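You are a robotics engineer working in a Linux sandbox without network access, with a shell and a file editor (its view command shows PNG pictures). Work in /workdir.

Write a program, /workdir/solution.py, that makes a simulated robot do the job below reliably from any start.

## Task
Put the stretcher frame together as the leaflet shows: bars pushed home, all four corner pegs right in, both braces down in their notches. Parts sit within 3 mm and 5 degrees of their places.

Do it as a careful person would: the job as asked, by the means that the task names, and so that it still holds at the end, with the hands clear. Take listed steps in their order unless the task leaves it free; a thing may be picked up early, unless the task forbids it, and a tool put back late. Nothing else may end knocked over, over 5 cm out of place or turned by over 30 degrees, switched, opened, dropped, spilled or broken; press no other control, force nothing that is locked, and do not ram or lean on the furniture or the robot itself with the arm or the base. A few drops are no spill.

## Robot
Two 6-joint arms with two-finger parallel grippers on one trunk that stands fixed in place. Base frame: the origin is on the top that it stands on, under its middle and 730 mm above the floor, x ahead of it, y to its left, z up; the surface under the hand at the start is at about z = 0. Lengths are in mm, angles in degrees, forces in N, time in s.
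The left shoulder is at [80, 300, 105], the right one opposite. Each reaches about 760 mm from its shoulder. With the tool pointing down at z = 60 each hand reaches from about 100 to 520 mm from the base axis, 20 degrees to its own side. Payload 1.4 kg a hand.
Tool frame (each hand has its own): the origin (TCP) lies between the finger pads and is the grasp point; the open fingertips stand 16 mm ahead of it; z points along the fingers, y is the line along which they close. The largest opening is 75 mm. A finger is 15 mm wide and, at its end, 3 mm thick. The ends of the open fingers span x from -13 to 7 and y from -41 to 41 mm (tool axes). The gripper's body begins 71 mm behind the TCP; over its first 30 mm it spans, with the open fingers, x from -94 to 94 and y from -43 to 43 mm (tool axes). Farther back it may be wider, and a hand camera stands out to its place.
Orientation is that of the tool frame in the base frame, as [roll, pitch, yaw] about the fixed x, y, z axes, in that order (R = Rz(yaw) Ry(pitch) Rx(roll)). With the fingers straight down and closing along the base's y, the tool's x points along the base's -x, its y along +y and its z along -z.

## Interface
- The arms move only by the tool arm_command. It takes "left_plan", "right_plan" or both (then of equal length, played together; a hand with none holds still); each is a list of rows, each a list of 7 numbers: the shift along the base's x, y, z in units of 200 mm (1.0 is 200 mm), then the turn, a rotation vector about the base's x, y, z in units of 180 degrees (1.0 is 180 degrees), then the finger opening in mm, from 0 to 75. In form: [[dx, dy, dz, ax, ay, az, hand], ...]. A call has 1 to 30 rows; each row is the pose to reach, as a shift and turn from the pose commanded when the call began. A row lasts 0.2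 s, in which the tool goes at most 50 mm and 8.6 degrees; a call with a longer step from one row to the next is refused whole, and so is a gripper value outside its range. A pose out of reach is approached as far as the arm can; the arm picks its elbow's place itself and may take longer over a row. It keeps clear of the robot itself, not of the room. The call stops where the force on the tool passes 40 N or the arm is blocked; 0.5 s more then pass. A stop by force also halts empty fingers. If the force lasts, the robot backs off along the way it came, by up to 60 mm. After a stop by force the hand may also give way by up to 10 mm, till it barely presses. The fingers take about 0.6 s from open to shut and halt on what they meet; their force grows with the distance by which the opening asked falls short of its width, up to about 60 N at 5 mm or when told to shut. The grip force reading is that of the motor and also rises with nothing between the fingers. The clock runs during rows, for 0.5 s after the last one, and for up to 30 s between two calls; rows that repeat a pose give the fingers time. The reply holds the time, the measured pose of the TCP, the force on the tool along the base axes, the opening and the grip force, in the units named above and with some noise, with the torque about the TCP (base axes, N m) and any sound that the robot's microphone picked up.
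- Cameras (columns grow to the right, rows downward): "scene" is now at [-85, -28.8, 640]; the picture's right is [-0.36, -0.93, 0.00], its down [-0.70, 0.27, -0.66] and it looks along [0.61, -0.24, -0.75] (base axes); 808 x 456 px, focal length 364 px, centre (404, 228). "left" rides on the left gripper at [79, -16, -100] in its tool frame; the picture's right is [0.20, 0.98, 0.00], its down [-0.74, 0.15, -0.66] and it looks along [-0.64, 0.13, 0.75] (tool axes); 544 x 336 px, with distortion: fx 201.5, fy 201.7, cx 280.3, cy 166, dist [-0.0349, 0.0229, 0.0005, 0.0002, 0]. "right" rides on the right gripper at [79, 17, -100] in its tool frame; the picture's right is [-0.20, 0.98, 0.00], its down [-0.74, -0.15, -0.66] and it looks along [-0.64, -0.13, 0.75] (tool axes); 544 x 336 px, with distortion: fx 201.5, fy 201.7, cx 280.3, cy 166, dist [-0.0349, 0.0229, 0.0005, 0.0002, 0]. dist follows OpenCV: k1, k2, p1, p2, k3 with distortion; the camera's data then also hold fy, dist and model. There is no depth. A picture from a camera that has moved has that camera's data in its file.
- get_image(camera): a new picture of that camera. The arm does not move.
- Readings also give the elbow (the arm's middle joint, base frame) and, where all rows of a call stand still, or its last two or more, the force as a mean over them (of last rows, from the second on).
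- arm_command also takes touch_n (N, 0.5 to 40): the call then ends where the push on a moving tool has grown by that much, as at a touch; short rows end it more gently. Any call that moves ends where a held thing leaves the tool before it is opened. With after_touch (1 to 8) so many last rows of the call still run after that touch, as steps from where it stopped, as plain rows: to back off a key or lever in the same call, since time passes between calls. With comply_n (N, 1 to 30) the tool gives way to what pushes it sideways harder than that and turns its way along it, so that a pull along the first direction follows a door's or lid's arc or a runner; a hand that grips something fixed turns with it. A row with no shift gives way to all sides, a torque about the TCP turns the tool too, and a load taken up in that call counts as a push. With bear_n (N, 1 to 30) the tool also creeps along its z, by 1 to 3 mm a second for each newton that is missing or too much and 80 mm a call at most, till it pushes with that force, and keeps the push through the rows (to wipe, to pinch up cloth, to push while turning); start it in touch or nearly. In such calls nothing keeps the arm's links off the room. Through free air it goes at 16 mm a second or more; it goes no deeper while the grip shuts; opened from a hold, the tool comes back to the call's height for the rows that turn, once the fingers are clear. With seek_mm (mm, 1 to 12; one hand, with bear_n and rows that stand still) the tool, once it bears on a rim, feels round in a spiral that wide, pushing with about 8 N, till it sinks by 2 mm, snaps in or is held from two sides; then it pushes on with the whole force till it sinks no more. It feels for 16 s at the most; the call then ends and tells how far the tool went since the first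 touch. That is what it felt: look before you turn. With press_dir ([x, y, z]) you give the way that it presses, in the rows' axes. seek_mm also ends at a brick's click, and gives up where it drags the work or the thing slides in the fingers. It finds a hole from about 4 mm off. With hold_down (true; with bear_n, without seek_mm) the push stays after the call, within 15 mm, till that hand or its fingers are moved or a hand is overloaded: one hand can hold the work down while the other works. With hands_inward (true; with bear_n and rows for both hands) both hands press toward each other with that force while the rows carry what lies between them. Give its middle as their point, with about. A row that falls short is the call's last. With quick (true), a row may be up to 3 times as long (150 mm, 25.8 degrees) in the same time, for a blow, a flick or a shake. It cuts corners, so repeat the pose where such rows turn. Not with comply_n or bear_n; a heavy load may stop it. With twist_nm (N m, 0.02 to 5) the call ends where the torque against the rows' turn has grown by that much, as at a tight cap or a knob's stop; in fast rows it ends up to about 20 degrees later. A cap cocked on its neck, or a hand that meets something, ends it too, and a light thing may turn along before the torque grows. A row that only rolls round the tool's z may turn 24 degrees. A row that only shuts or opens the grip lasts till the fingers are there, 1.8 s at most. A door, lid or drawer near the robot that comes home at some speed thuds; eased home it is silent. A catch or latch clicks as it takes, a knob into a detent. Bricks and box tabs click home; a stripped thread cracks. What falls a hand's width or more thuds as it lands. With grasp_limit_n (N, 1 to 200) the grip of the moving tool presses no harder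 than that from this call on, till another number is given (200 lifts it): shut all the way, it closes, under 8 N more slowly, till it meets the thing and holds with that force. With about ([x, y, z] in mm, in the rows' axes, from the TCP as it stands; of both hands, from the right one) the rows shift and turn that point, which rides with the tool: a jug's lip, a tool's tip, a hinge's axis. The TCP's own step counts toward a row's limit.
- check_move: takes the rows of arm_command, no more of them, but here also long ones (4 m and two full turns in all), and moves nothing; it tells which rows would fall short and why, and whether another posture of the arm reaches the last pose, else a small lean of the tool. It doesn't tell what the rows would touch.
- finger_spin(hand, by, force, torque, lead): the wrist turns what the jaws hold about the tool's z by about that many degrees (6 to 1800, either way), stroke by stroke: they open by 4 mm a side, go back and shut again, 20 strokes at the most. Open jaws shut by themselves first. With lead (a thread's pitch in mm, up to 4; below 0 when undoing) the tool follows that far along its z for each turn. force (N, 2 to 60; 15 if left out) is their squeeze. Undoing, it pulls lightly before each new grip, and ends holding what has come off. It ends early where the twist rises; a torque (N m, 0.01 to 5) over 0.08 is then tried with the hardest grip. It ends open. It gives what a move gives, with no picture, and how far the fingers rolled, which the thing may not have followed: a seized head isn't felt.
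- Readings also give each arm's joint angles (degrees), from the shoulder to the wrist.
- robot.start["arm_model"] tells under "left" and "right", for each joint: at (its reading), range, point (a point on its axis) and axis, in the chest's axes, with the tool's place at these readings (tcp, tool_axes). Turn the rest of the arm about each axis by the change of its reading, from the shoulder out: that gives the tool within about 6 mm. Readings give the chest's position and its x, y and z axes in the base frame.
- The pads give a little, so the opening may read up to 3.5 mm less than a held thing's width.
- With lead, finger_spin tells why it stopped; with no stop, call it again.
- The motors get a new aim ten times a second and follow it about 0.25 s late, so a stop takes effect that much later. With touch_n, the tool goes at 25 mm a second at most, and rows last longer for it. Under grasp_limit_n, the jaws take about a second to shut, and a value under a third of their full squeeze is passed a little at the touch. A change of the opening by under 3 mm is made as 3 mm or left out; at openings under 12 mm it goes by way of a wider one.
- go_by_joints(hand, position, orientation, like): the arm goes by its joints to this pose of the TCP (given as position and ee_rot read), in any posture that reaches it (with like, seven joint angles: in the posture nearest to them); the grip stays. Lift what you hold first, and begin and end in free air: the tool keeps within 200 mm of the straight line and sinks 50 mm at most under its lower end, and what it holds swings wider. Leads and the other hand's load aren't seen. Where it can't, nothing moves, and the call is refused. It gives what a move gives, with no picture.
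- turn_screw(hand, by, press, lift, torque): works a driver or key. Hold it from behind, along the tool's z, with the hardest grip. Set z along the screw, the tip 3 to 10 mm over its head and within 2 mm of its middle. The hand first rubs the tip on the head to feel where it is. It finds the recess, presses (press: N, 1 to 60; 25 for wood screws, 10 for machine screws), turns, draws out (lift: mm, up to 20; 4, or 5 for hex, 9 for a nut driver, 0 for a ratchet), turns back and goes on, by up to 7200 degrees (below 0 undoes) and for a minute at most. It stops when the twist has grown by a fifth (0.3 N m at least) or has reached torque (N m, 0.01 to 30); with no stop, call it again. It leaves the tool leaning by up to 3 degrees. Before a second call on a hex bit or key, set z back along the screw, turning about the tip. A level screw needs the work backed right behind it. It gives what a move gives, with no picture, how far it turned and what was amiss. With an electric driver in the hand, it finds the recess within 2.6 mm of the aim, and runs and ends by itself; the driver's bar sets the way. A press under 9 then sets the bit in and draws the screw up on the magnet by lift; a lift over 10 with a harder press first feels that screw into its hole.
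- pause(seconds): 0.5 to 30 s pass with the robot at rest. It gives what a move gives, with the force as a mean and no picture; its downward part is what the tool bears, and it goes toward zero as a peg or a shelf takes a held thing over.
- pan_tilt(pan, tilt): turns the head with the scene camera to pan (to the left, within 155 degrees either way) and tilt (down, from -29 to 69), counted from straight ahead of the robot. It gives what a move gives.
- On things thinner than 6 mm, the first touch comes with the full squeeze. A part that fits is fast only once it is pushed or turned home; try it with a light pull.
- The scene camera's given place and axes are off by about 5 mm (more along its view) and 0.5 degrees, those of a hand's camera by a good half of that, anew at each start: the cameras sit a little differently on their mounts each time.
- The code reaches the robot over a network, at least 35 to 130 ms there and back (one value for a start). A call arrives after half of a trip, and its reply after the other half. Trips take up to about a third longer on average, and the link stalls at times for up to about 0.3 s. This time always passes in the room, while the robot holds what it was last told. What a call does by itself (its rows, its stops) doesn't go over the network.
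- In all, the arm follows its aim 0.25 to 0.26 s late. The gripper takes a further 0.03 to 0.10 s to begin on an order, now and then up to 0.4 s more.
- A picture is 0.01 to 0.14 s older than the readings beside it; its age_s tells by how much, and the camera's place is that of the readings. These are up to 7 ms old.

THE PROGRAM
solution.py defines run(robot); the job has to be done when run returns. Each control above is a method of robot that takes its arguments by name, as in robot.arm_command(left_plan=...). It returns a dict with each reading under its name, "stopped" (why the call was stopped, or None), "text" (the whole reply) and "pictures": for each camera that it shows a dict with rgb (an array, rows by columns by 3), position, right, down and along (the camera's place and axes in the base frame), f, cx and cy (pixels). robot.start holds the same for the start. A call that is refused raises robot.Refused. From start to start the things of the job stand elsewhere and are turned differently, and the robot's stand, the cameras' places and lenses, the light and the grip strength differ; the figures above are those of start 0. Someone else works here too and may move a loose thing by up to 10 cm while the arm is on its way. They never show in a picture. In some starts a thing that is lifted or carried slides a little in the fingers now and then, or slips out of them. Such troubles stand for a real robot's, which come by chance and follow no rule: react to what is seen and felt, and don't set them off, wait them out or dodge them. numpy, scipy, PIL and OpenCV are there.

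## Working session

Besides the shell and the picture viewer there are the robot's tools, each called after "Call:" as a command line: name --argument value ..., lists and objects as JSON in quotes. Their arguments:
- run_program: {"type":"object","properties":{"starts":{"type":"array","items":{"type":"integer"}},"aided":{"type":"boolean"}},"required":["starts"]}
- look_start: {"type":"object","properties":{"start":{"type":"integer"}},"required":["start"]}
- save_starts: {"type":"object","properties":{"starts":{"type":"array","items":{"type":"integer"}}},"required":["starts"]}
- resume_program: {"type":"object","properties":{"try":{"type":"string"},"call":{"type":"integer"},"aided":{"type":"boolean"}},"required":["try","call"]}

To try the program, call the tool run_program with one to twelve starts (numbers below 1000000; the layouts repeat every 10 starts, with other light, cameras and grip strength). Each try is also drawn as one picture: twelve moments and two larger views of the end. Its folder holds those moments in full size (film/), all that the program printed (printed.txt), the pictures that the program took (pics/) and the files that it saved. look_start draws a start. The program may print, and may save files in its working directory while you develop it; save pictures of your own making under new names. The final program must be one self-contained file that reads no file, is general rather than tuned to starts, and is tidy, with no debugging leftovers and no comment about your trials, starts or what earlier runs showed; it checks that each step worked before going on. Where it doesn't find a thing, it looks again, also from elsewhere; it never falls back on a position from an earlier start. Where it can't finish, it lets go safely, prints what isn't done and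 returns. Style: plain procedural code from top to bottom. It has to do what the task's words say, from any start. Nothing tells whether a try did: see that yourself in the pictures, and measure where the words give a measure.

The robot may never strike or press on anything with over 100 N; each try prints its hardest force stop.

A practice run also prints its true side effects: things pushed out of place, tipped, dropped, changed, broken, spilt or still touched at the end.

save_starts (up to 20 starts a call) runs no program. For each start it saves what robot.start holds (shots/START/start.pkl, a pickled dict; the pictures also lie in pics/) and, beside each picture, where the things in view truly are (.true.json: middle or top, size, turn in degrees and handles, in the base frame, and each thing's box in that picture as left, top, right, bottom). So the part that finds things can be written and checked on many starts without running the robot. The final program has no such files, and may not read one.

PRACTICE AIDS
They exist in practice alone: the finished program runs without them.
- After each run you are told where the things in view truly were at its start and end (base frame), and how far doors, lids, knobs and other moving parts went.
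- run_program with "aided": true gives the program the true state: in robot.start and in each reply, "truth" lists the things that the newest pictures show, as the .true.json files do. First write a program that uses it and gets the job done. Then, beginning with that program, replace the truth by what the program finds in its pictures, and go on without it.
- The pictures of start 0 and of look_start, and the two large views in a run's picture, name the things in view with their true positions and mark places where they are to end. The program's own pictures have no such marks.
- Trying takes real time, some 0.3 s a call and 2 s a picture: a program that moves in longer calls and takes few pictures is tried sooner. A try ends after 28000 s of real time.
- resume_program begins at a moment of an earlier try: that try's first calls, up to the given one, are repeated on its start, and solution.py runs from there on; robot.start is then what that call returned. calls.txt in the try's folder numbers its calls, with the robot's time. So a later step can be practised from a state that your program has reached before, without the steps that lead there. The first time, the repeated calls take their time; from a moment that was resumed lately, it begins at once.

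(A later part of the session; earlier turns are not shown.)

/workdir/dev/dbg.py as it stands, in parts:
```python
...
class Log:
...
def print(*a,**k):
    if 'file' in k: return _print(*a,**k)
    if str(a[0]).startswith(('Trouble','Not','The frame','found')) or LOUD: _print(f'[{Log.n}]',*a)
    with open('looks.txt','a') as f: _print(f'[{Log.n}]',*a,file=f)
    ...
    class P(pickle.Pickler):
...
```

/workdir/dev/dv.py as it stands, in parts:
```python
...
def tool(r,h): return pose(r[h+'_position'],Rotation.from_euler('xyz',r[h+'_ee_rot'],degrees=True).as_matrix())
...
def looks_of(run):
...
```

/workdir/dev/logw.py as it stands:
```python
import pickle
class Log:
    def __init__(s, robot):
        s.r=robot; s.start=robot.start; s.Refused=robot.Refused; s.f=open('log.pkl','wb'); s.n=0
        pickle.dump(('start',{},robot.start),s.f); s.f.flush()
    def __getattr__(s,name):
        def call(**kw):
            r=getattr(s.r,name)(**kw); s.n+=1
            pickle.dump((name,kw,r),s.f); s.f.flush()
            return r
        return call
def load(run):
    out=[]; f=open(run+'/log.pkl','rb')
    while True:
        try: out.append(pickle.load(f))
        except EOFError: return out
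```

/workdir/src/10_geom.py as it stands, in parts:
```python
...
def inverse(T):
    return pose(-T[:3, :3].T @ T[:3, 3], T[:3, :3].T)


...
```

Call:
run_program --starts '[71,72,73,74,76,77,78,79,80,81,85,88]'

```text
start 71: the program ran to its end; ended at 1039 s after 638 calls; force stops 0; side effects: none; picture: runs/033_start71/film.png
truly, at the start (base frame, mm): long stretcher bar middle [251.0, -314.0, 23.0], turned 89.0 degrees; long stretcher bar middle [369.0, -691.0, 23.0], turned 180.0 degrees; short stretcher bar middle [382.0, -542.0, 23.0], turned 87.0 degrees; short stretcher bar middle [371.0, -91.0, 23.0], turned 91.0 degrees; short cross brace middle [371.0, -616.0, 18.0], turned 179.0 degrees; long cross brace middle [382.0, -16.0, 18.0], turned 179.0 degrees; corner peg middle [469.0, 67.0, 32.0], turned 89.0 degrees; corner peg middle [419.0, 68.0, 32.0], turned 89.0 degrees; corner peg middle [369.0, 69.0, 32.0], turned 89.0 degrees; corner peg middle [319.0, 70.0, 32.0], turned 89.0 degrees; work board middle [376.0, -316.0, 6.0], turned 89.0 degrees; peg holder middle [394.0, 68.0, 24.0], turned 89.0 degrees
truly, at the end (base frame, mm): long stretcher bar middle [250.0, -317.0, 23.0], turned 89.0 degrees; long stretcher bar middle [455.0, -320.0, 23.0], turned 89.0 degrees; short stretcher bar middle [349.0, -450.0, 23.0], turned 89.0 degrees; short stretcher bar middle [355.0, -187.0, 23.0], turned 89.0 degrees; short cross brace middle [352.0, -319.0, 28.0], turned 179.0 degrees; long cross brace middle [352.0, -319.0, 28.0], turned 89.0 degrees; corner peg middle [452.0, -452.0, 30.0], turned 20.0 degrees; corner peg middle [457.0, -188.0, 30.0], turned 59.0 degrees; corner peg middle [248.0, -449.0, 30.0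], turned 3.0 degrees; corner peg middle [253.0, -185.0, 30.0], turned 74.0 degrees; peg holder middle [396.0, 71.0, 24.0], turned 89.0 degrees; work board middle [376.0, -316.0, 6.0], turned 89.0 degrees; leaflet middle [24.0, -613.0, 133.0], turned 89.0 degrees
[637] The frame is together.

start 72: the program ran to its end; ended at 1282 s after 774 calls; force stops 0; side effects: none; picture: runs/033_start72/film.png
truly, at the start (base frame, mm): long stretcher bar middle [254.0, -312.0, 23.0], turned 90.0 degrees; long stretcher bar middle [382.0, -686.0, 23.0], turned -179.0 degrees; short stretcher bar middle [391.0, -536.0, 23.0], turned 88.0 degrees; short stretcher bar middle [368.0, -86.0, 23.0], turned 92.0 degrees; short cross brace middle [381.0, -611.0, 18.0], turned -180.0 degrees; long cross brace middle [377.0, -11.0, 18.0], turned -180.0 degrees; corner peg middle [462.0, 75.0, 32.0], turned 90.0 degrees; corner peg middle [412.0, 75.0, 32.0], turned 90.0 degrees; corner peg middle [362.0, 74.0, 32.0], turned 90.0 degrees; corner peg middle [312.0, 74.0, 32.0], turned 90.0 degrees; work board middle [379.0, -311.0, 6.0], turned 90.0 degrees; peg holder middle [387.0, 74.0, 24.0], turned 90.0 degrees
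truly, at the end (base frame, mm): long stretcher bar middle [254.0, -313.0, 23.0], turned 90.0 degrees; long stretcher bar middle [459.0, -310.0, 23.0], turned 90.0 degrees; short stretcher bar middle [358.0, -443.0, 23.0], turned 91.0 degrees; short stretcher bar middle [356.0, -180.0, 23.0], turned 90.0 degrees; short cross brace middle [357.0, -312.0, 28.0], turned -179.0 degrees; long cross brace middle [357.0, -312.0, 28.0], turned 90.0 degrees; corner peg middle [460.0, -442.0, 30.0], turned 23.0 degrees; corner peg middle [458.0, -178.0, 30.0], turned 55.0 degrees; corner peg middle [255.0, -445.0, 30.0], turned 7.0 degrees; corner peg middle [253.0, -181.0, 30.0], turned 75.0 degrees; peg holder middle [384.0, 78.0, 24.0], turned 89.0 degrees; work board middle [379.0, -311.0, 6.0], turned 90.0 degrees; leaflet middle [45.0, -623.0, 133.0], turned 84.0 degrees
[586] Trouble: the right arm stopped: what it held has slipped out
[591] found lb [382.5 -14.    0.4] -> [377.8 -14.2   0.5]
[773] The frame is together.

start 73: the program ran to its end; ended at 1032 s after 630 calls; force stops 0; side effects: none; picture: runs/033_start73/film.png
truly, at the start (base frame, mm): long stretcher bar middle [250.0, -305.0, 23.0], turned 90.0 degrees; long stretcher bar middle [375.0, -680.0, 23.0], turned -179.0 degrees; short stretcher bar middle [385.0, -530.0, 23.0], turned 88.0 degrees; short stretcher bar middle [365.0, -80.0, 23.0], turned 92.0 degrees; short cross brace middle [375.0, -605.0, 18.0], turned 180.0 degrees; long cross brace middle [375.0, -5.0, 18.0], turned 180.0 degrees; corner peg middle [460.0, 80.0, 32.0], turned 90.0 degrees; corner peg middle [410.0, 80.0, 32.0], turned 90.0 degrees; corner peg middle [360.0, 80.0, 32.0], turned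 90.0 degrees; corner peg middle [310.0, 80.0, 32.0], turned 90.0 degrees; work board middle [375.0, -305.0, 6.0], turned 90.0 degrees; peg holder middle [385.0, 80.0, 24.0], turned 90.0 degrees
truly, at the end (base frame, mm): long stretcher bar middle [252.0, -310.0, 23.0], turned 90.0 degrees; long stretcher bar middle [456.0, -310.0, 23.0], turned 90.0 degrees; short stretcher bar middle [354.0, -441.0, 23.0], turned 90.0 degrees; short stretcher bar middle [355.0, -178.0, 23.0], turned 90.0 degrees; short cross brace middle [355.0, -310.0, 28.0], turned -180.0 degrees; long cross brace middle [355.0, -310.0, 28.0], turned 90.0 degrees; corner peg middle [456.0, -441.0, 30.0], turned 22.0 degrees; corner peg middle [456.0, -178.0, 30.0], turned 65.0 degrees; corner peg middle [252.0, -441.0, 30.0], turned 15.0 degrees; corner peg middle [252.0, -177.0, 30.0], turned 75.0 degrees; peg holder middle [388.0, 81.0, 24.0], turned 90.0 degrees; work board middle [375.0, -305.0, 6.0], turned 90.0 degrees; leaflet middle [65.0, -661.0, 133.0], turned 95.0 degrees
[171] Trouble: the right arm stopped: what it held has slipped out
[176] found B [ 378.7 -687.6 -179. ] -> [ 377.6 -681.2  178.5]
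[629] The frame is together.

start 74: the program ran to its end; ended at 958 s after 562 calls; force stops 0; side effects: none; picture: runs/033_start74/film.png
truly, at the start (base frame, mm): long stretcher bar middle [250.0, -305.0, 23.0], turned 90.0 degrees; long stretcher bar middle [375.0, -680.0, 23.0], turned -179.0 degrees; short stretcher bar middle [385.0, -530.0, 23.0], turned 88.0 degrees; short stretcher bar middle [365.0, -80.0, 23.0], turned 92.0 degrees; short cross brace middle [375.0, -605.0, 18.0], turned 180.0 degrees; long cross brace middle [375.0, -5.0, 18.0], turned 180.0 degrees; corner peg middle [460.0, 80.0, 32.0], turned 90.0 degrees; corner peg middle [410.0, 80.0, 32.0], turned 90.0 degrees; corner peg middle [360.0, 80.0, 32.0], turned 90.0 degrees; corner peg middle [310.0, 80.0, 32.0], turned 90.0 degrees; work board middle [375.0, -305.0, 6.0], turned 90.0 degrees; peg holder middle [385.0, 80.0, 24.0], turned 90.0 degrees
truly, at the end (base frame, mm): long stretcher bar middle [249.0, -307.0, 23.0], turned 90.0 degrees; long stretcher bar middle [453.0, -306.0, 23.0], turned 90.0 degrees; short stretcher bar middle [352.0, -438.0, 23.0], turned 90.0 degrees; short stretcher bar middle [350.0, -174.0, 23.0], turned 90.0 degrees; short cross brace middle [351.0, -307.0, 28.0], turned -180.0 degrees; long cross brace middle [351.0, -307.0, 28.0], turned 90.0 degrees; corner peg middle [453.0, -438.0, 30.0], turned 23.0 degrees; corner peg middle [452.0, -174.0, 30.0], turned 49.0 degrees; corner peg middle [250.0, -439.0, 30.0], turned 3.0 degrees; corner peg middle [248.0, -175.0, 30.0], turned 75.0 degrees; peg holder middle [388.0, 82.0, 24.0], turned 90.0 degrees; work board middle [375.0, -305.0, 6.0], turned 90.0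 degrees; leaflet middle [23.0, -642.0, 133.0], turned 96.0 degrees
[561] The frame is together.

start 76: the program ran to its end; ended at 1041 s after 610 calls; force stops 0; side effects: none; picture: runs/033_start76/film.png
truly, at the start (base frame, mm): long stretcher bar middle [249.0, -296.0, 23.0], turned 91.0 degrees; long stretcher bar middle [380.0, -669.0, 23.0], turned -178.0 degrees; short stretcher bar middle [387.0, -519.0, 23.0], turned 89.0 degrees; short stretcher bar middle [360.0, -69.0, 23.0], turned 93.0 degrees; short cross brace middle [379.0, -594.0, 18.0], turned -179.0 degrees; long cross brace middle [369.0, 6.0, 18.0], turned -179.0 degrees; corner peg middle [452.0, 93.0, 32.0], turned 91.0 degrees; corner peg middle [402.0, 92.0, 32.0], turned 91.0 degrees; corner peg middle [352.0, 91.0, 32.0], turned 91.0 degrees; corner peg middle [302.0, 90.0, 32.0], turned 91.0 degrees; work board middle [374.0, -294.0, 6.0], turned 91.0 degrees; peg holder middle [377.0, 91.0, 24.0], turned 91.0 degrees
truly, at the end (base frame, mm): long stretcher bar middle [248.0, -296.0, 23.0], turned 91.0 degrees; long stretcher bar middle [452.0, -290.0, 23.0], turned 91.0 degrees; short stretcher bar middle [353.0, -425.0, 23.0], turned 91.0 degrees; short stretcher bar middle [346.0, -160.0, 23.0], turned 91.0 degrees; short cross brace middle [349.0, -293.0, 28.0], turned -179.0 degrees; long cross brace middle [349.0, -294.0, 28.0], turned 91.0 degrees; corner peg middle [455.0, -422.0, 30.0], turned 31.0 degrees; corner peg middle [448.0, -158.0, 30.0], turned 46.0 degrees; corner peg middle [251.0, -427.0, 30.0], turned 8.0 degrees; corner peg middle [245.0, -163.0, 30.0], turned 75.0 degrees; peg holder middle [382.0, 91.0, 24.0],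 turned 90.0 degrees; work board middle [374.0, -294.0, 6.0], turned 91.0 degrees; leaflet middle [39.0, -645.0, 133.0], turned 84.0 degrees
[609] The frame is together.

start 77: the program ran to its end; ended at 990 s after 586 calls; force stops 0; side effects: none; picture: runs/033_start77/film.png
truly, at the start (base frame, mm): long stretcher bar middle [247.0, -304.0, 23.0], turned 90.0 degrees; long stretcher bar middle [372.0, -679.0, 23.0], turned -179.0 degrees; short stretcher bar middle [382.0, -529.0, 23.0], turned 88.0 degrees; short stretcher bar middle [363.0, -79.0, 23.0], turned 92.0 degrees; short cross brace middle [372.0, -604.0, 18.0], turned 180.0 degrees; long cross brace middle [373.0, -4.0, 18.0], turned 180.0 degrees; corner peg middle [458.0, 80.0, 32.0], turned 90.0 degrees; corner peg middle [408.0, 81.0, 32.0], turned 90.0 degrees; corner peg middle [358.0, 81.0, 32.0], turned 90.0 degrees; corner peg middle [308.0, 81.0, 32.0], turned 90.0 degrees; leaflet middle [29.0, -624.0, 133.0], turned 78.0 degrees; peg holder middle [383.0, 81.0, 24.0], turned 90.0 degrees; work board middle [372.0, -304.0, 6.0], turned 90.0 degrees
truly, at the end (base frame, mm): long stretcher bar middle [248.0, -305.0, 23.0], turned 90.0 degrees; long stretcher bar middle [452.0, -305.0, 23.0], turned 90.0 degrees; short stretcher bar middle [350.0, -437.0, 23.0], turned 90.0 degrees; short stretcher bar middle [349.0, -172.0, 23.0], turned 90.0 degrees; short cross brace middle [349.0, -305.0, 28.0], turned -180.0 degrees; long cross brace middle [349.0, -306.0, 28.0], turned 90.0 degrees; corner peg middle [452.0, -436.0, 30.0], turned 26.0 degrees; corner peg middle [451.0, -172.0, 30.0], turned 59.0 degrees; corner peg middle [248.0, -437.0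, 30.0], turned 3.0 degrees; corner peg middle [247.0, -173.0, 30.0], turned 70.0 degrees; peg holder middle [383.0, 79.0, 24.0], turned 89.0 degrees; work board middle [372.0, -304.0, 6.0], turned 90.0 degrees; leaflet middle [29.0, -624.0, 133.0], turned 78.0 degrees
[585] The frame is together.

start 78: the program ran to its end; ended at 1445 s after 926 calls; force stops 0; side effects: none; picture: runs/033_start78/film.png
truly, at the start (base frame, mm): long stretcher bar middle [296.0, -297.0, 23.0], turned 90.0 degrees; long stretcher bar middle [424.0, -671.0, 23.0], turned -179.0 degrees; short stretcher bar middle [433.0, -521.0, 23.0], turned 88.0 degrees; short stretcher bar middle [410.0, -71.0, 23.0], turned 92.0 degrees; short cross brace middle [424.0, -596.0, 18.0], turned -180.0 degrees; long cross brace middle [419.0, 4.0, 18.0], turned -180.0 degrees; corner peg middle [503.0, 89.0, 32.0], turned 90.0 degrees; corner peg middle [453.0, 89.0, 32.0], turned 90.0 degrees; corner peg middle [403.0, 89.0, 32.0], turned 90.0 degrees; corner peg middle [353.0, 88.0, 32.0], turned 90.0 degrees; leaflet middle [65.0, -634.0, 133.0], turned 94.0 degrees; peg holder middle [428.0, 89.0, 24.0], turned 90.0 degrees; work board middle [421.0, -296.0, 6.0], turned 90.0 degrees
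truly, at the end (base frame, mm): long stretcher bar middle [275.0, -296.0, 23.0], turned 90.0 degrees; long stretcher bar middle [478.0, -296.0, 23.0], turned 90.0 degrees; short stretcher bar middle [377.0, -428.0, 23.0], turned 90.0 degrees; short stretcher bar middle [376.0, -164.0, 23.0], turned 90.0 degrees; short cross brace middle [424.0, -596.0, 18.0], turned -180.0 degrees; long cross brace middle [419.0, 4.0, 18.0], turned -180.0 degrees; corner peg middle [551.0, -445.0, 20.0], turned 77.0 degrees; corner peg middle [477.0, -163.0, 30.0], turned 64.0 degrees; corner peg middle [276.0, -427.0, 30.0], turned 14.0 degrees; corner peg middle [274.0, -164.0, 30.0], turned 74.0 degrees; peg holder middle [428.0, 90.0, 24.0], turned 92.0 degrees; leaflet middle [65.0, -634.0, 133.0], turned 94.0 degrees; work board middle [421.0, -296.0, 6.0], turned 90.0 degrees
[588] Trouble: a peg doesn't stand in its hole
[616] Trouble: no peg is left in the holder
[644] Trouble: no peg is left in the holder
[672] Trouble: no peg is left in the holder
[700] Trouble: no peg is left in the holder
[728] Trouble: no peg is left in the holder
[756] Trouble: no peg is left in the holder
[784] Trouble: no peg is left in the holder
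[812] Trouble: no peg is left in the holder
[840] Trouble: no peg is left in the holder
[868] Trouble: no peg is left in the holder
[896] Trouble: no peg is left in the holder
[924] Trouble: no peg is left in the holder
[925] Not done: a corner peg isn't in; the short brace isn't down; the long brace isn't down.

start 79: the program ran to its end; ended at 958 s after 583 calls; force stops 0; side effects: none; picture: runs/033_start79/film.png
truly, at the start (base frame, mm): long stretcher bar middle [250.0, -305.0, 23.0], turned 90.0 degrees; long stretcher bar middle [375.0, -680.0, 23.0], turned -179.0 degrees; short stretcher bar middle [385.0, -530.0, 23.0], turned 88.0 degrees; short stretcher bar middle [365.0, -80.0, 23.0], turned 92.0 degrees; short cross brace middle [375.0, -605.0, 18.0], turned 180.0 degrees; long cross brace middle [375.0, -5.0, 18.0], turned 180.0 degrees; corner peg middle [460.0, 80.0, 32.0], turned 90.0 degrees; corner peg middle [410.0, 80.0, 32.0], turned 90.0 degrees; corner peg middle [360.0, 80.0, 32.0], turned 90.0 degrees; corner peg middle [310.0, 80.0, 32.0], turned 90.0 degrees; leaflet middle [45.0, -662.0, 133.0], turned 88.0 degrees; peg holder middle [385.0, 80.0, 24.0], turned 90.0 degrees; work board middle [375.0, -305.0, 6.0], turned 90.0 degrees
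truly, at the end (base frame, mm): long stretcher bar middle [249.0, -306.0, 23.0], turned 90.0 degrees; long stretcher bar middle [454.0, -305.0, 23.0], turned 90.0 degrees; short stretcher bar middle [352.0, -437.0, 23.0], turned 90.0 degrees; short stretcher bar middle [351.0, -174.0, 23.0], turned 90.0 degrees; short cross brace middle [352.0, -306.0, 28.0], turned -180.0 degrees; long cross brace middle [352.0, -306.0, 28.0], turned 90.0 degrees; corner peg middle [455.0, -437.0, 30.0], turned 28.0 degrees; corner peg middle [453.0, -173.0, 30.0], turned 75.0 degrees; corner peg middle [250.0, -438.0, 30.0], turned 6.0 degrees; corner peg middle [249.0, -174.0, 30.0], turned 74.0 degrees; peg holder middle [386.0, 82.0, 24.0], turned 90.0 degrees; work board middle [375.0, -305.0, 6.0], turned 90.0 degrees; leaflet middle [45.0, -662.0, 133.0], turned 88.0 degrees
[582] The frame is together.

start 80: the program ran to its end; ended at 1327 s after 797 calls; force stops 0; side effects: none; picture: runs/033_start80/film.png
truly, at the start (base frame, mm): long stretcher bar middle [250.0, -305.0, 23.0], turned 90.0 degrees; long stretcher bar middle [375.0, -680.0, 23.0], turned -179.0 degrees; short stretcher bar middle [385.0, -530.0, 23.0], turned 88.0 degrees; short stretcher bar middle [365.0, -80.0, 23.0], turned 92.0 degrees; short cross brace middle [375.0, -605.0, 18.0], turned 180.0 degrees; long cross brace middle [375.0, -5.0, 18.0], turned 180.0 degrees; corner peg middle [460.0, 80.0, 32.0], turned 90.0 degrees; corner peg middle [410.0, 80.0, 32.0], turned 90.0 degrees; corner peg middle [360.0, 80.0, 32.0], turned 90.0 degrees; corner peg middle [310.0, 80.0, 32.0], turned 90.0 degrees; leaflet middle [17.0, -629.0, 133.0], turned 89.0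 degrees; peg holder middle [385.0, 80.0, 24.0], turned 90.0 degrees; work board middle [375.0, -305.0, 6.0], turned 90.0 degrees
truly, at the end (base frame, mm): long stretcher bar middle [247.0, -305.0, 23.0], turned 90.0 degrees; long stretcher bar middle [451.0, -305.0, 23.0], turned 90.0 degrees; short stretcher bar middle [349.0, -437.0, 23.0], turned 90.0 degrees; short stretcher bar middle [349.0, -172.0, 23.0], turned 90.0 degrees; short cross brace middle [349.0, -305.0, 28.0], turned -180.0 degrees; long cross brace middle [349.0, -306.0, 28.0], turned 90.0 degrees; corner peg middle [451.0, -437.0, 30.0], turned 23.0 degrees; corner peg middle [451.0, -172.0, 30.0], turned 45.0 degrees; corner peg middle [247.0, -437.0, 30.0], turned 7.0 degrees; corner peg middle [247.0, -173.0, 30.0], turned 75.0 degrees; peg holder middle [387.0, 79.0, 24.0], turned 90.0 degrees; work board middle [375.0, -305.0, 6.0], turned 90.0 degrees; leaflet middle [17.0, -629.0, 133.0], turned 89.0 degrees
[31] Trouble: the long bar isn't where it was
[38] found A [ 259.2 -304.   -90. ] -> [ 330.8 -297.6  -98.6]
[123] Trouble: the right arm stopped: what it held has slipped out
[128] found S0 [ 402.9 -168.6    0.1] -> [ 396.1 -169.3    0.5]
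[696] Trouble: the short brace isn't down
[796] The frame is together.

start 81: the program ran to its end; ended at 995 s after 587 calls; force stops 0; side effects: none; picture: runs/033_start81/film.png
truly, at the start (base frame, mm): long stretcher bar middle [251.0, -314.0, 23.0], turned 89.0 degrees; long stretcher bar middle [369.0, -691.0, 23.0], turned 180.0 degrees; short stretcher bar middle [382.0, -542.0, 23.0], turned 87.0 degrees; short stretcher bar middle [371.0, -91.0, 23.0], turned 91.0 degrees; short cross brace middle [371.0, -616.0, 18.0], turned 179.0 degrees; long cross brace middle [382.0, -16.0, 18.0], turned 179.0 degrees; corner peg middle [469.0, 67.0, 32.0], turned 89.0 degrees; corner peg middle [419.0, 68.0, 32.0], turned 89.0 degrees; corner peg middle [369.0, 69.0, 32.0], turned 89.0 degrees; corner peg middle [319.0, 70.0, 32.0], turned 89.0 degrees; work board middle [376.0, -316.0, 6.0], turned 89.0 degrees; peg holder middle [394.0, 68.0, 24.0], turned 89.0 degrees
truly, at the end (base frame, mm): long stretcher bar middle [250.0, -319.0, 23.0], turned 89.0 degrees; long stretcher bar middle [454.0, -321.0, 23.0], turned 90.0 degrees; short stretcher bar middle [351.0, -452.0, 23.0], turned 89.0 degrees; short stretcher bar middle [353.0, -188.0, 23.0], turned 89.0 degrees; short cross brace middle [352.0, -320.0, 28.0], turned 179.0 degrees; long cross brace middle [352.0, -320.0, 28.0], turned 90.0 degrees; corner peg middle [452.0, -453.0, 30.0], turned 16.0 degrees; corner peg middle [455.0, -189.0, 30.0], turned 44.0 degrees; corner peg middle [249.0, -451.0, 30.0], turned 1.0 degrees; corner peg middle [252.0, -187.0, 30.0], turned 74.0 degrees; peg holder middle [397.0, 72.0, 24.0], turned 89.0 degrees; work board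 middle [376.0, -316.0, 6.0], turned 89.0 degrees; leaflet middle [24.0, -613.0, 133.0], turned 89.0 degrees
[79] Trouble: the right arm stopped: what it held has slipped out
[84] found S1 [ 378.5 -544.5   -2.6] -> [ 377.3 -545.4   -2. ]
[586] The frame is together.

start 85: the program ran to its end; ended at 1067 s after 639 calls; force stops 0; side effects: none; picture: runs/033_start85/film.png
truly, at the start (base frame, mm): long stretcher bar middle [306.0, -292.0, 23.0], turned 90.0 degrees; long stretcher bar middle [433.0, -666.0, 23.0], turned -179.0 degrees; short stretcher bar middle [442.0, -516.0, 23.0], turned 88.0 degrees; short stretcher bar middle [419.0, -66.0, 23.0], turned 92.0 degrees; short cross brace middle [433.0, -591.0, 18.0], turned -180.0 degrees; long cross brace middle [428.0, 9.0, 18.0], turned -180.0 degrees; corner peg middle [513.0, 94.0, 32.0], turned 90.0 degrees; corner peg middle [463.0, 94.0, 32.0], turned 90.0 degrees; corner peg middle [413.0, 93.0, 32.0], turned 90.0 degrees; corner peg middle [363.0, 93.0, 32.0], turned 90.0 degrees; leaflet middle [83.0, -636.0, 133.0], turned 101.0 degrees; peg holder middle [438.0, 94.0, 24.0], turned 90.0 degrees; work board middle [431.0, -291.0, 6.0], turned 90.0 degrees; tape measure middle [-145.0, -885.0, 33.0], turned -70.0 degrees
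truly, at the end (base frame, mm): long stretcher bar middle [274.0, -292.0, 23.0], turned 90.0 degrees; long stretcher bar middle [478.0, -292.0, 23.0], turned 90.0 degrees; short stretcher bar middle [376.0, -424.0, 23.0], turned 90.0 degrees; short stretcher bar middle [375.0, -159.0, 23.0], turned 90.0 degrees; short cross brace middle [376.0, -292.0, 28.0], turned -180.0 degrees; long cross brace middle [376.0, -293.0, 28.0], turned 90.0 degrees; corner peg middle [478.0, -424.0, 30.0], turned 33.0 degrees; corner peg middle [477.0, -159.0, 30.0], turned 70.0 degrees; corner peg middle [274.0, -424.0, 30.0], turned 15.0 degrees; corner peg middle [274.0, -160.0, 30.0], turned 75.0 degrees; peg holder middle [439.0, 93.0, 24.0], turned 90.0 degrees; leaflet middle [83.0, -636.0, 133.0], turned 101.0 degrees; work board middle [431.0, -291.0, 6.0], turned 90.0 degrees
[638] The frame is together.

start 88: the program ran to its end; ended at 1328 s after 818 calls; force stops 0; side effects: none; picture: runs/033_start88/film.png
truly, at the start (base frame, mm): long stretcher bar middle [296.0, -297.0, 23.0], turned 90.0 degrees; long stretcher bar middle [424.0, -671.0, 23.0], turned -179.0 degrees; short stretcher bar middle [433.0, -521.0, 23.0], turned 88.0 degrees; short stretcher bar middle [410.0, -71.0, 23.0], turned 92.0 degrees; short cross brace middle [424.0, -596.0, 18.0], turned -180.0 degrees; long cross brace middle [419.0, 4.0, 18.0], turned -180.0 degrees; corner peg middle [503.0, 89.0, 32.0], turned 90.0 degrees; corner peg middle [453.0, 89.0, 32.0], turned 90.0 degrees; corner peg middle [403.0, 89.0, 32.0], turned 90.0 degrees; corner peg middle [353.0, 88.0, 32.0], turned 90.0 degrees; leaflet middle [65.0, -634.0, 133.0], turned 94.0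 degrees; peg holder middle [428.0, 89.0, 24.0], turned 90.0 degrees; work board middle [421.0, -296.0, 6.0], turned 90.0 degrees; tape measure middle [-145.0, -885.0, 33.0], turned -70.0 degrees
truly, at the end (base frame, mm): long stretcher bar middle [269.0, -298.0, 23.0], turned 90.0 degrees; long stretcher bar middle [473.0, -296.0, 23.0], turned 90.0 degrees; short stretcher bar middle [372.0, -429.0, 23.0], turned 90.0 degrees; short stretcher bar middle [370.0, -165.0, 23.0], turned 90.0 degrees; short cross brace middle [371.0, -297.0, 28.0], turned -180.0 degrees; long cross brace middle [371.0, -297.0, 28.0], turned 90.0 degrees; corner peg middle [474.0, -428.0, 30.0], turned 23.0 degrees; corner peg middle [472.0, -165.0, 30.0], turned 71.0 degrees; corner peg middle [270.0, -429.0, 30.0], turned 11.0 degrees; corner peg middle [268.0, -166.0, 30.0], turned 68.0 degrees; peg holder middle [427.0, 89.0, 24.0], turned 89.0 degrees; leaflet middle [65.0, -634.0, 133.0], turned 94.0 degrees; work board middle [421.0, -296.0, 6.0], turned 90.0 degrees
[817] The frame is together.
```

```bash
cd /workdir && awk '/STEP a corner/{n++} n>=3' runs/033_start78/looks.txt | sed -n 1,110p | cut -c1-220; cat dev/mont.py dev/zoom.py dev/t34.py dev/dv.py
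```

```text
[460] STEP a corner peg isn't in
  [462] look [ 0.7 -0.3  0.4  0.  -0.1  0. ] bd:95/1.0 A:191/1.0 B:98/1.0 S0:136/1.0 S1:89/1.0 sb:140/1.0 lb:28/1.0 p2:35/1.0 p3:19/1.0
  [464] look [ 0.1  0.5  0.2  0.   0.  -0.1] bd:173/1.0 A:228/1.0 B:56/1.0 S0:104/1.0 S1:101/1.0 sb:127/1.0 lb:130/1.0 h:21/1.0 p2:34/1.0 p3:36/1.0
[464] frame A [ 272.4 -286.   -89.8] S0 [0.18, -0.18, 0.01] S1 [0.1, -0.81, 0.02] B [0.24, 1.4, 0.27]
[464] gaps [-0.2  0.1  0.8  0.5] [0.2 0.6 0.1 1.9] 0.2
  [466] look [ 0.2 -0.1  0.5 -0.1 -0.1  0.1] B:369/1.0 S1:90/1.0 sb:31/1.0
  [469] look [ 0.4  0.1 -0.2  0.1 -0.1  0. ] B:416/1.0 S1:86/1.0 sb:18/0.9
  [471] look [ 0.2 -0.1  0.6 -0.  -0.1 -0. ] B:442/1.0 S0:19/0.9 S1:82/1.0
  [478] look [ 0.2  0.3  0.1  0.   0.1 -0. ] B:426/1.0 S0:23/1.0 S1:67/1.0
  [485] look [ 0.2 -0.2 -0.7  0.   0.   0. ] B:432/1.0 S0:16/1.0 S1:60/1.0
  [490] look [-0.   0.5 -0.4  0.1  0.   0.1] bd:50/1.0 A:181/1.0 B:93/1.0 S0:135/1.0 S1:90/1.0 sb:138/1.0 lb:29/1.0 p2:32/1.0 p3:16/1.0
  [492] look [-0.5 -0.3  0.4 -0.   0.1  0.1] bd:166/1.0 A:230/1.0 B:60/1.0 S0:102/1.0 S1:102/1.0 sb:123/1.0 lb:143/1.0 h:28/1.0 p2:33/1.0 p3:35/1.0
[492] frame A [ 271.8 -286.1  -89.8] S0 [0.06, 0.03, 0.02] S1 [0.0, -0.75, -0.1] B [0.33, 0.19, -0.04]
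[492] gaps [-0.   0.4  0.6  0.6] [ 0.1  0.2 -0.   0.1] 0.3
[492] peg tilt 30 48
  [494] look [ 1.4  0.5  0.6 -0.2  0.1  0.2] bd:58/1.0 lb:70/1.0 h:103/1.0 p0:16/0.9 p1:31/1.0
  [497] look [ 0.9 -0.1 -0.5 -0.1  0.3  0.1] bd:61/1.0 lb:75/1.0 h:111/1.0 p1:32/1.0
  [499] look [ 1.1 -0.1  0.1  0.1  0.1  0.2] bd:46/0.9 lb:77/1.0 h:102/1.0 p1:31/1.0
  [503] look [ 0.9 -0.6  0.6  0.3  0.1  0.1] bd:21/0.8 lb:81/1.0 h:76/1.0 p1:33/1.0
  [509] look [0.1 0.3 0.3 0.3 0.1 0.1] bd:23/0.9 lb:80/1.0 h:81/1.0 p1:33/1.0
  [511] look [-0.3  0.1  0.1  0.2  0.1 -0. ] bd:31/1.0 lb:80/1.0 h:86/1.0 p1:16/1.0
  [513] look [ 1.4  0.4  0.2 -0.2  0.3  0.1] bd:49/1.0 lb:64/1.0 h:90/1.0 p0:23/1.0 p1:17/0.9
  [515] look [-0.5  0.1 -0.4 -0.1  0.   0.1] B:263/1.0 S0:47/0.7 lb:144/1.0 h:51/1.0 p0:17/1.0 p1:20/1.0
  [517] look [ 0.5 -0.   0.5  0.   0.   0. ] B:260/1.0 S0:61/0.8 lb:147/1.0 h:45/1.0 p0:14/1.0 p1:18/0.9
  [523] look [ 0.1  0.1 -0.8  0.1  0.1 -0. ] B:262/1.0 S0:61/0.8 lb:144/1.0 h:46/1.0 p0:14/1.0 p1:21/1.0
  [529] look [-0.  -0.4  0.3 -0.   0.  -0. ] B:259/1.0 S0:63/0.8 lb:150/1.0 h:46/1.0 p0:14/1.0 p1:20/0.9
[529] hover [0.1 0.3 3.2]
[534] peg 16.8(4) 13.5(-0) 8.8(0) 4.5(0) -0.0(-1)
  [538] look [ 0.4  0.7 -0.1 -0.1  0.1  0.3] B:248/1.0 S0:61/0.9 lb:145/1.0 h:43/1.0 p0:14/1.0 p1:33/1.0
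[538] proud -0.2 33.0
[538] STEP a corner peg isn't in
  [540] look [ 0.6 -1.8 -0.3 -0.2 -0.  -0.1] bd:34/1.0 A:222/1.0 B:47/1.0 S0:101/1.0 S1:102/1.0 sb:124/1.0 lb:142/1.0 h:25/1.0 p1:17/1.0 p2:34/1.0 p3:35/1.0
  [542] look [ 0.6 -0.4  0.1  0.1 -0.   0. ] bd:50/1.0 A:188/1.0 B:80/1.0 S0:135/1.0 S1:90/1.0 sb:138/1.0 lb:27/1.0 p1:18/1.0 p2:33/1.0 p3:17/1.0
[542] frame A [ 271.6 -286.6  -89.6] S0 [0.16, -0.38, -0.32] S1 [-0.14, -1.09, -0.43] B [1.54, 0.33, -0.13]
[542] gaps [0.2 0.6 0.3 0.3] [ 0.2  0.5 -0.1  0.2] 1.5
[542] peg tilt 36 48
  [544] look [ 0.6  0.1 -0.2  0.   0.1 -0. ] bd:47/0.9 lb:69/1.0 h:88/1.0 p0:28/1.0
  [551] look [-0.8 -0.7 -0.5  0.3 -0.1  0.1] lb:65/1.0 h:102/1.0 p0:20/1.0
  [553] look [ 0.6 -0.1  1.1  0.  -0.2 -0. ] bd:25/0.9 lb:62/1.0 h:73/1.0 p0:25/1.0
  [555] look [-1.  -0.4 -0.4  0.2 -0.   0. ] lb:68/1.0 h:101/1.0 p0:18/1.0
  [561] look [-0.6 -0.2  0.4  0.2 -0.2  0.1] lb:70/1.0 h:101/1.0 p0:17/1.0
  [566] look [-0.4 -0.3  0.3  0.1 -0.1 -0. ] lb:70/1.0 h:101/1.0 p0:17/1.0
  [567] look [-0.2 -0.1  0.1  0.1 -0.1  0. ] lb:70/1.0 h:101/1.0 p0:17/1.0
  [568] look [-0.  -0.1  0.1  0.1 -0.1  0. ] lb:71/1.0 h:101/1.0 p0:17/1.0
  [570] look [ 3.5 -0.9 -0.3  0.1  0.2 -0.2] lb:71/1.0 h:106/1.0
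  [572] look [ 1.9 -1.6 -0.1  0.6  0.2 -0.1] bd:40/1.0 lb:56/1.0 h:69/1.0
  [574] look [-0.2  0.3  0.4  0.1  0.2 -0. ] bd:38/1.0 B:146/1.0 S1:57/1.0 sb:159/1.0
  [576] look [ 0.3 -0.   0.1 -0.   0.1 -0.2] bd:36/1.0 B:211/1.0 S1:98/0.9 sb:154/1.0 p0:16/0.8
  [578] look [-0.   0.1 -0.2 -0.   0.1 -0.1] bd:35/1.0 B:212/1.0 S1:103/0.9 sb:155/1.0 p0:17/0.8
[578] hover [-0.3  0.2  3.3]
[582] peg 16.8(2) 15.1(0) 15.3(2) 15.0(2)
  [586] look [ 0.1  0.3 -0.3  0.1  0.   0.1] bd:35/1.0 B:199/1.0 S1:94/1.0 sb:153/1.0 p0:21/0.0
  [586] look [ 0.2  0.4 -0.3  0.1  0.   0.1] bd:35/1.0 B:199/1.0 S1:94/1.0 sb:153/1.0 p0:22/0.0
  [586] look [ 0.2  0.5 -0.3  0.1  0.1  0.1] bd:35/1.0 B:192/1.0 S1:94/1.0 sb:152/1.0 p0:30/0.1
  [586] look [ 0.2  0.4 -0.3  0.1  0.   0.1] bd:35/1.0 B:208/1.0 S1:94/1.0 sb:152/1.0 p0:30/0.1
  [587] look [-0.1 -0.   0.2  0.  -0.   0.1] bd:35/1.0 B:191/1.0 S1:94/1.0 sb:152/1.0 p0:32/0.2
  [587] look [-0.1 -0.   0.2  0.  -0.   0.1] bd:35/1.0 B:191/1.0 S1:94/1.0 sb:152/1.0 p0:32/0.2
  [587] look [ 0.2 -0.1  0.2  0.  -0.   0. ] bd:35/1.0 B:191/1.0 S1:94/1.0 sb:151/1.0 p0:16/0.1
  [587] look [ 0.2 -0.1  0.2  0.  -0.   0. ] bd:35/1.0 B:209/1.0 S1:94/1.0 sb:152/1.0 p0:16/0.1
  [588] look [ 0.2 -0.   0.1  0.   0.  -0. ] bd:35/1.0 B:191/1.0 S1:94/1.0 sb:151/1.0 p0:30/0.1
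  [588] look [ 0.2 -0.   0.1  0.   0.  -0. ] bd:35/1.0 B:191/1.0 S1:94/1.0 sb:151/1.0 p0:30/0.1
  [588] look [ 0.2 -0.   0.1 -0.   0.  -0. ] bd:35/1.0 B:194/1.0 S1:94/1.0 sb:152/1.0 p0:30/0.1
  [588] look [ 0.2 -0.   0.1 -0.   0.  -0. ] bd:35/1.0 B:207/1.0 S1:94/1.0 sb:151/1.0 p0:30/0.1
[588] Trouble: a peg doesn't stand in its hole
  [591] look [ 1.1  0.4  1.6  0.2  0.2 -0.3] bd:68/1.0 B:105/1.0 S1:57/1.0 sb:45/1.0
  [593] look [-1.1  0.1 -0.3  0.1  0.2  0.1] bd:114/1.0 A:78/1.0 B:163/1.0 S0:118/1.0 S1:87/1.0 sb:67/1.0 p1:31/1.0 p2:29/1.0
  [595] look [-0.1  0.   0.3  0.1 -0.   0. ] bd:153/1.0 A:236/1.0 B:73/1.0 S0:79/1.0 S1:119/1.0 sb:86/1.0 lb:172/1.0 h:71/0.7 p2:38/1.0 p3:34/1.0
  [597] look [ 0.3 -0.8  0.6  0.2  0.  -0.4] bd:129/1.0 A:21/1.0 B:155/1.0 S0:60/1.0 lb:94/1.0 h:28/0.7 p1:18/1.0 p3:36/1.0
  [599] look [-0.1 -0.8  0.2  0.   0.1 -0.1] bd:42/1.0 B:211/1.0 S1:86/0.9 sb:184/1.0 p0:22/0.3
  [599] look [-0.1 -0.8  0.2  0.   0.1 -0.1] bd:42/1.0 B:211/1.0 S1:86/0.8 sb:184/1.0 p0:22/0.3
  [599] look [ 0.  -0.8  0.2  0.   0.1 -0.1] bd:42/1.0 B:212/1.0 S1:86/0.8 sb:185/1.0 p0:22/0.2
  [599] look [ 0.  -0.8  0.1  0.   0.1 -0.1] bd:42/1.0 B:227/1.0 S1:86/0.8 sb:185/1.0 p0:22/0.2
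  [600] look [ 0.2 -0.1  0.   0.   0.1 -0. ] bd:42/1.0 B:214/1.0 S1:86/0.9 sb:185/1.0 p0:19/0.1
  [600] look [ 0.2 -0.1  0.   0.   0.1 -0. ] bd:42/1.0 B:214/1.0 S1:86/0.9 sb:185/1.0 p0:19/0.1
  [600] look [ 0.1 -0.1  0.   0.   0.1 -0. ] bd:42/1.0 B:214/1.0 S1:86/0.8 sb:185/1.0 p0:20/0.1
  [600] look [ 0.1 -0.   0.   0.   0.1 -0. ] bd:42/1.0 B:226/1.0 S1:86/0.8 sb:185/1.0 p0:20/0.1
  [602] look [-1.   0.1  1.2  0.1  0.  -0.2] bd:59/1.0 lb:79/1.0 h:107/1.0 p0:26/0.2
  [602] look [-1.4  0.1  1.2  0.  -0.  -0.2] bd:59/1.0 lb:78/1.0 h:107/1.0 p0:27/0.1
  [602] look [-0.8  0.1  1.1  0.   0.  -0.2] bd:59/1.0 lb:79/1.0 h:106/1.0 p0:26/0.2
  [602] look [-0.8  0.2  1.2  0.   0.1 -0.2] bd:59/1.0 lb:78/1.0 h:108/1.0 p0:26/0.2
  [603] look [-0.4 -0.   0.2 -0.1  0.  -0. ] bd:57/1.0 lb:79/1.0 h:103/1.0 p0:24/0.0
  [603] look [-0.5 -0.   0.2 -0.1  0.  -0. ] bd:57/1.0 lb:79/1.0 h:103/1.0 p0:24/0.0
  [603] look [-0.9 -0.   0.3 -0.1 -0.  -0. ] bd:59/1.0 lb:78/1.0 h:106/1.0 p0:23/0.1
  [603] look [-0.7 -0.   0.2 -0.1 -0.  -0. ] bd:59/1.0 lb:78/1.0 h:108/1.0 p0:23/0.1
  [605] look [-0.5 -1.6 -0.2 -0.1 -0.1 -0. ] bd:50/1.0 lb:65/1.0 h:88/1.0 p0:22/0.1
  [605] look [-0.6 -1.7 -0.2 -0.1 -0.1 -0. ] bd:50/1.0 lb:65/1.0 h:87/1.0 p0:22/0.1
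  [605] look [-0.2 -1.6 -0.2 -0.1 -0.1  0. ] bd:50/1.0 lb:65/1.0 h:89/1.0 p0:27/0.4
  [605] look [-0.1 -1.6 -0.2 -0.1 -0.   0. ] bd:50/1.0 lb:64/1.0 h:92/1.0 p0:27/0.4
  [606] look [-0.6 -0.3  0.1  0.1 -0.1  0. ] bd:49/1.0 lb:65/1.0 h:87/1.0 p0:20/0.0
  [606] look [-0.7 -0.3  0.2  0.1 -0.1  0. ] bd:49/1.0 lb:65/1.0 h:87/1.0 p0:20/0.0
  [606] look [-0.7 -0.4  0.2  0.1 -0.1  0. ] bd:50/1.0 lb:65/1.0 h:90/1.0 p0:27/0.4
  [606] look [-0.6 -0.4  0.1  0.1 -0.1 -0. ] bd:50/1.0 lb:65/1.0 h:92/1.0 p0:27/0.4
  [608] look [-2.7  0.1 -0.  -0.1  0.  -0. ] bd:73/1.0 lb:95/1.0 h:90/0.9 p0:23/0.2
  [608] look [-2.8  0.2 -0.  -0.1  0.  -0.1] bd:71/1.0 lb:95/1.0 h:90/0.9 p0:23/0.2
  [608] look [-2.7  0.2  0.  -0.2  0.  -0.1] bd:72/1.0 lb:95/1.0 h:90/0.9 p0:23/0.2
  [608] look [-2.8  0.2  0.  -0.2  0.  -0.1] bd:72/1.0 lb:95/1.0 h:90/0.9 p0:23/0.2
  [609] look [-0.5  0.1  0.1 -0.  -0.1 -0.1] bd:73/1.0 lb:95/1.0 h:86/0.9 p0:21/0.0
  [609] look [-0.6  0.1  0.   0.  -0.2 -0.1] bd:72/1.0 lb:95/1.0 h:86/0.9 p0:22/0.0
  [609] look [-0.6  0.   0.   0.  -0.2 -0.1] bd:72/1.0 lb:95/1.0 h:87/0.9 p0:19/0.1
  [609] look [-0.7  0.   0.   0.  -0.2 -0.1] bd:72/1.0 lb:95/1.0 h:90/0.9 p0:19/0.1
  [611] look [ 2.  -0.1  0.3 -0.   0.  -0.1] bd:68/1.0 lb:112/1.0 h:60/0.9 p0:24/0.2
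  [611] look [ 2.1 -0.1  0.3 -0.   0.1 -0.1] bd:68/1.0 lb:112/1.0 h:60/0.9 p0:24/0.2
  [611] look [ 2.3  0.   0.6 -0.1  0.1 -0. ] bd:67/1.0 lb:111/1.0 h:59/0.9 p0:24/0.2
  [611] look [ 2.3  0.1  0.6 -0.2  0.1 -0. ] bd:67/1.0 lb:111/1.0 h:60/0.9 p0:24/0.2
  [612] look [ 0.5  0.2  0.4 -0.2  0.3  0.1] bd:68/1.0 lb:112/1.0 h:55/1.0 p0:22/0.0
  [612] look [ 0.6  0.2  0.4 -0.3  0.3  0.1] bd:68/1.0 lb:111/1.0 h:56/1.0 p0:22/0.1
  [612] look [ 0.6  0.2  0.3 -0.2  0.3  0.1] bd:68/1.0 lb:111/1.0 h:56/1.0 p0:20/0.1
  [612] look [ 0.6  0.2  0.3 -0.2  0.3  0.1] bd:68/1.0 lb:111/1.0 h:60/1.0 p0:20/0.1
[612] STEP a corner peg isn't in
  [614] look [ 0.4 -0.8 -0.5 -0.   0.1 -0.1] bd:35/1.0 A:228/1.0 B:47/1.0 S0:103/1.0 S1:101/1.0 sb:129/1.0 lb:133/1.0 h:20/1.0 p1:17/1.0 p2:34/1.0 p3:36/1.0
import sys
from PIL import Image, ImageDraw
import os
out=sys.argv[1]; cols=int(sys.argv[2]); sc=float(sys.argv[3]); fs=sys.argv[4:]
ims=[Image.open(f).convert('RGB') for f in fs]
ims=[im.resize((int(im.width*sc),int(im.height*sc)),Image.LANCZOS) for im in ims]
w=max(i.width for i in ims); h=max(i.height for i in ims)
W=Image.new('RGB',(w*cols,h*((len(ims)+cols-1)//cols)))
for n,im in enumerate(ims):
    ImageDraw.Draw(im).text((3,3),os.path.basename(fs[n]),fill=(255,0,0))
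    W.paste(im,((n%cols)*w,(n//cols)*h))
W.save(out)
import sys,pickle,cv2,numpy as np
run=sys.argv[1]; x0,y0,x1,y1,s,cols=map(int,sys.argv[2].split(',')); want=list(map(int,sys.argv[3:]))
f=open(run+'/looks.pkl','rb'); D={}
while True:
    try: r=pickle.load(f); D[r[0]]=r
    except EOFError: break
ims=[]
for n in want:
    im=cv2.imdecode(D[n][1]['rgb'],1)[y0:y1,x0:x1,::-1]; im=(255*(im/255)**.65).astype(np.uint8)
    im=cv2.resize(im,None,fx=s,fy=s,interpolation=cv2.INTER_CUBIC); cv2.putText(im,str(n),(4,18),0,.6,(0,0,255),2); ims.append(im)
while len(ims)%cols: ims.append(ims[0]*0)
cv2.imwrite('/workdir/tmp/m.png',np.vstack([np.hstack(ims[i:i+cols]) for i in range(0,len(ims),cols)]))
import sys; sys.path.insert(0,'/workdir/dev')
from dv import *
run=sys.argv[1]; name=sys.argv[2]; D=looks_of(run); T=[]
for n in map(int,sys.argv[3:]):
    r=D[n]; P={p['name']:p for p in r[3]}; view=make_view(r[1],r[2])
    c=pixels_of(view,P[name]['pose'][:3,3][None])[0]
    im=cv2.getRectSubPix(r[1]['rgb'],(70,70),tuple(map(float,c)))
    im=cv2.resize(im[:,:,::-1],None,fx=6,fy=6,interpolation=cv2.INTER_CUBIC)
    cv2.putText(im,f"{n} z={P[name]['pose'][2,3]-32.5:.1f}",(5,20),0,.6,(0,0,255),2); T.append(im)
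while len(T)%4: T.append(0*T[0])
cv2.imwrite('tmp/m.png',np.vstack([np.hstack(T[i:i+4]) for i in range(0,len(T),4)]))
import sys,glob,json,pickle
sys.path.insert(0,'/workdir/dev')
from logw import load
for f in sorted(glob.glob('/workdir/src/[0-9]*.py')): exec(compile(open(f).read(),f,'exec'))
np.set_printoptions(precision=2,suppress=True,linewidth=220)
def truth_parts(things,spread=None):
    P=[]
    for t in things:
        c=t['centre']; n=t['name']; y=t['yaw']; sp=lying(.5,.4) if spread is None else spread.copy()
        k={'long stretcher bar':'long bar','short stretcher bar':'short bar','short cross brace':'short brace','long cross brace':'long brace','corner peg':'peg','peg holder':'holder','work board':'board'}.get(n)
        if k is None: continue
        if k in('short bar','holder'): y+=90
        z={'board':0,'peg':34.5}.get(k,12)
        P.append(Part(k,flat_pose(c[0],c[1],z,y),lying(.001,.001) if k=='board' else sp))
    P.sort(key=lambda p:p.kind!='board')
    return P
def tool(r,h): return pose(r[h+'_position'],Rotation.from_euler('xyz',r[h+'_ee_rot'],degrees=True).as_matrix())
def overlay(view,s=3,extra=None):
    im=cv2.resize(view.rgb.astype(np.uint8)[:,:,::-1],None,fx=s,fy=s,interpolation=cv2.INTER_CUBIC)
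    m=cv2.resize(view.hidden,None,fx=s,fy=s,interpolation=cv2.INTER_NEAREST)>0
    im[m]=im[m]//2+np.array([60,0,40],np.uint8)
    if hasattr(view,'debug'):
        samples,offsets,match,motion,step,good=view.debug
        px=samples.pixels+samples.normals*(motion@step)[:,None]
        for p,g,w in zip(px,good,samples.weight):
            cv2.circle(im,tuple(np.round(((p+.5)*s-.5)*8).astype(int)),8 if s<3 else 11,((0,200,0) if w>.5 else (200,200,0)) if g else (0,0,255),-1,cv2.LINE_AA,3)
    return im
def looks_of(run):
    f=open(run+'/looks.pkl','rb'); D={}
    while True:
        try: r=pickle.load(f)
        except EOFError: break
        if r[1]['rgb'].ndim<3: r[1]['rgb']=cv2.imdecode(r[1]['rgb'],1)
        D[r[0]]=r
    return D
```

```bash
cd /workdir && python3 dev/zoom.py runs/033_start78 170,100,330,260,3,4 561 568 570 572 574 576 578 586 && python3 - <<'E'
import sys; sys.path.insert(0,'/workdir/dev')
from dv import *
D=looks_of('runs/033_start78')
for n in (511,513,515,517,523,529,568,570,572,574,576,578):
    r=D[n]; P={p['name']:p for p in r[3]}; tool=r[2]@inverse(r[4])
    p=P['p0' if n>540 else 'p1']; h=inverse(tool)@p['pose']
    print(n,'open',r[5],'in hand',h[:3,3],'axis',h[:3,2],p['seen'],round(p['share'],2),'tool tilt',round(np.degrees(np.arccos(-tool[2,2])),1))
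L=load('runs/033_start78') if 0 else None
E
cat dev/logw.py
```

```text
511 open 13.3 in hand [ 5.88 -0.12 18.44] axis [-0.5   0.   -0.86] 16.15 0.99 tool tilt 30.7
513 open 13.3 in hand [ 5.98 -0.15 18.41] axis [-0.51  0.   -0.86] 17.45 0.94 tool tilt 30.2
515 open 13.3 in hand [ 6.13 -0.18 18.32] axis [-0.51  0.   -0.86] 20.0 1.0 tool tilt 30.3
517 open 13.3 in hand [ 6.17 -0.2  18.34] axis [-0.51  0.   -0.86] 18.15 0.94 tool tilt 30.7
523 open 13.3 in hand [ 6.2  -0.21 18.31] axis [-0.51  0.   -0.86] 21.0 0.95 tool tilt 30.9
529 open 13.3 in hand [ 6.17 -0.19 18.31] axis [-0.51  0.   -0.86] 20.0 0.95 tool tilt 30.8
568 open 37.4 in hand [ 7.04  0.11 18.35] axis [-0.59 -0.   -0.8 ] 17.0 1.0 tool tilt 36.5
570 open 13.3 in hand [ 5.99 -2.74 18.68] axis [-0.59  0.   -0.81] 0.0 0.0 tool tilt 35.9
572 open 13.3 in hand [ 4.44 -2.71 19.42] axis [-0.57  0.   -0.82] 4.0 0.5 tool tilt 36.6
574 open 13.3 in hand [ 2.65 -1.15 23.02] axis [-0.57  0.01 -0.82] 12.0 0.92 tool tilt 34.4
576 open 13.3 in hand [ 2.57 -0.93 22.97] axis [-0.58  0.01 -0.82] 16.0 0.81 tool tilt 34.5
578 open 13.3 in hand [ 2.56 -0.89 22.89] axis [-0.58  0.01 -0.82] 17.0 0.82 tool tilt 34.5
import pickle
class Log:
    def __init__(s, robot):
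        s.r=robot; s.start=robot.start; s.Refused=robot.Refused; s.f=open('log.pkl','wb'); s.n=0
        pickle.dump(('start',{},robot.start),s.f); s.f.flush()
    def __getattr__(s,name):
        def call(**kw):
            r=getattr(s.r,name)(**kw); s.n+=1
            pickle.dump((name,kw,r),s.f); s.f.flush()
            return r
        return call
def load(run):
    out=[]; f=open(run+'/log.pkl','rb')
    while True:
        try: out.append(pickle.load(f))
        except EOFError: return out
```

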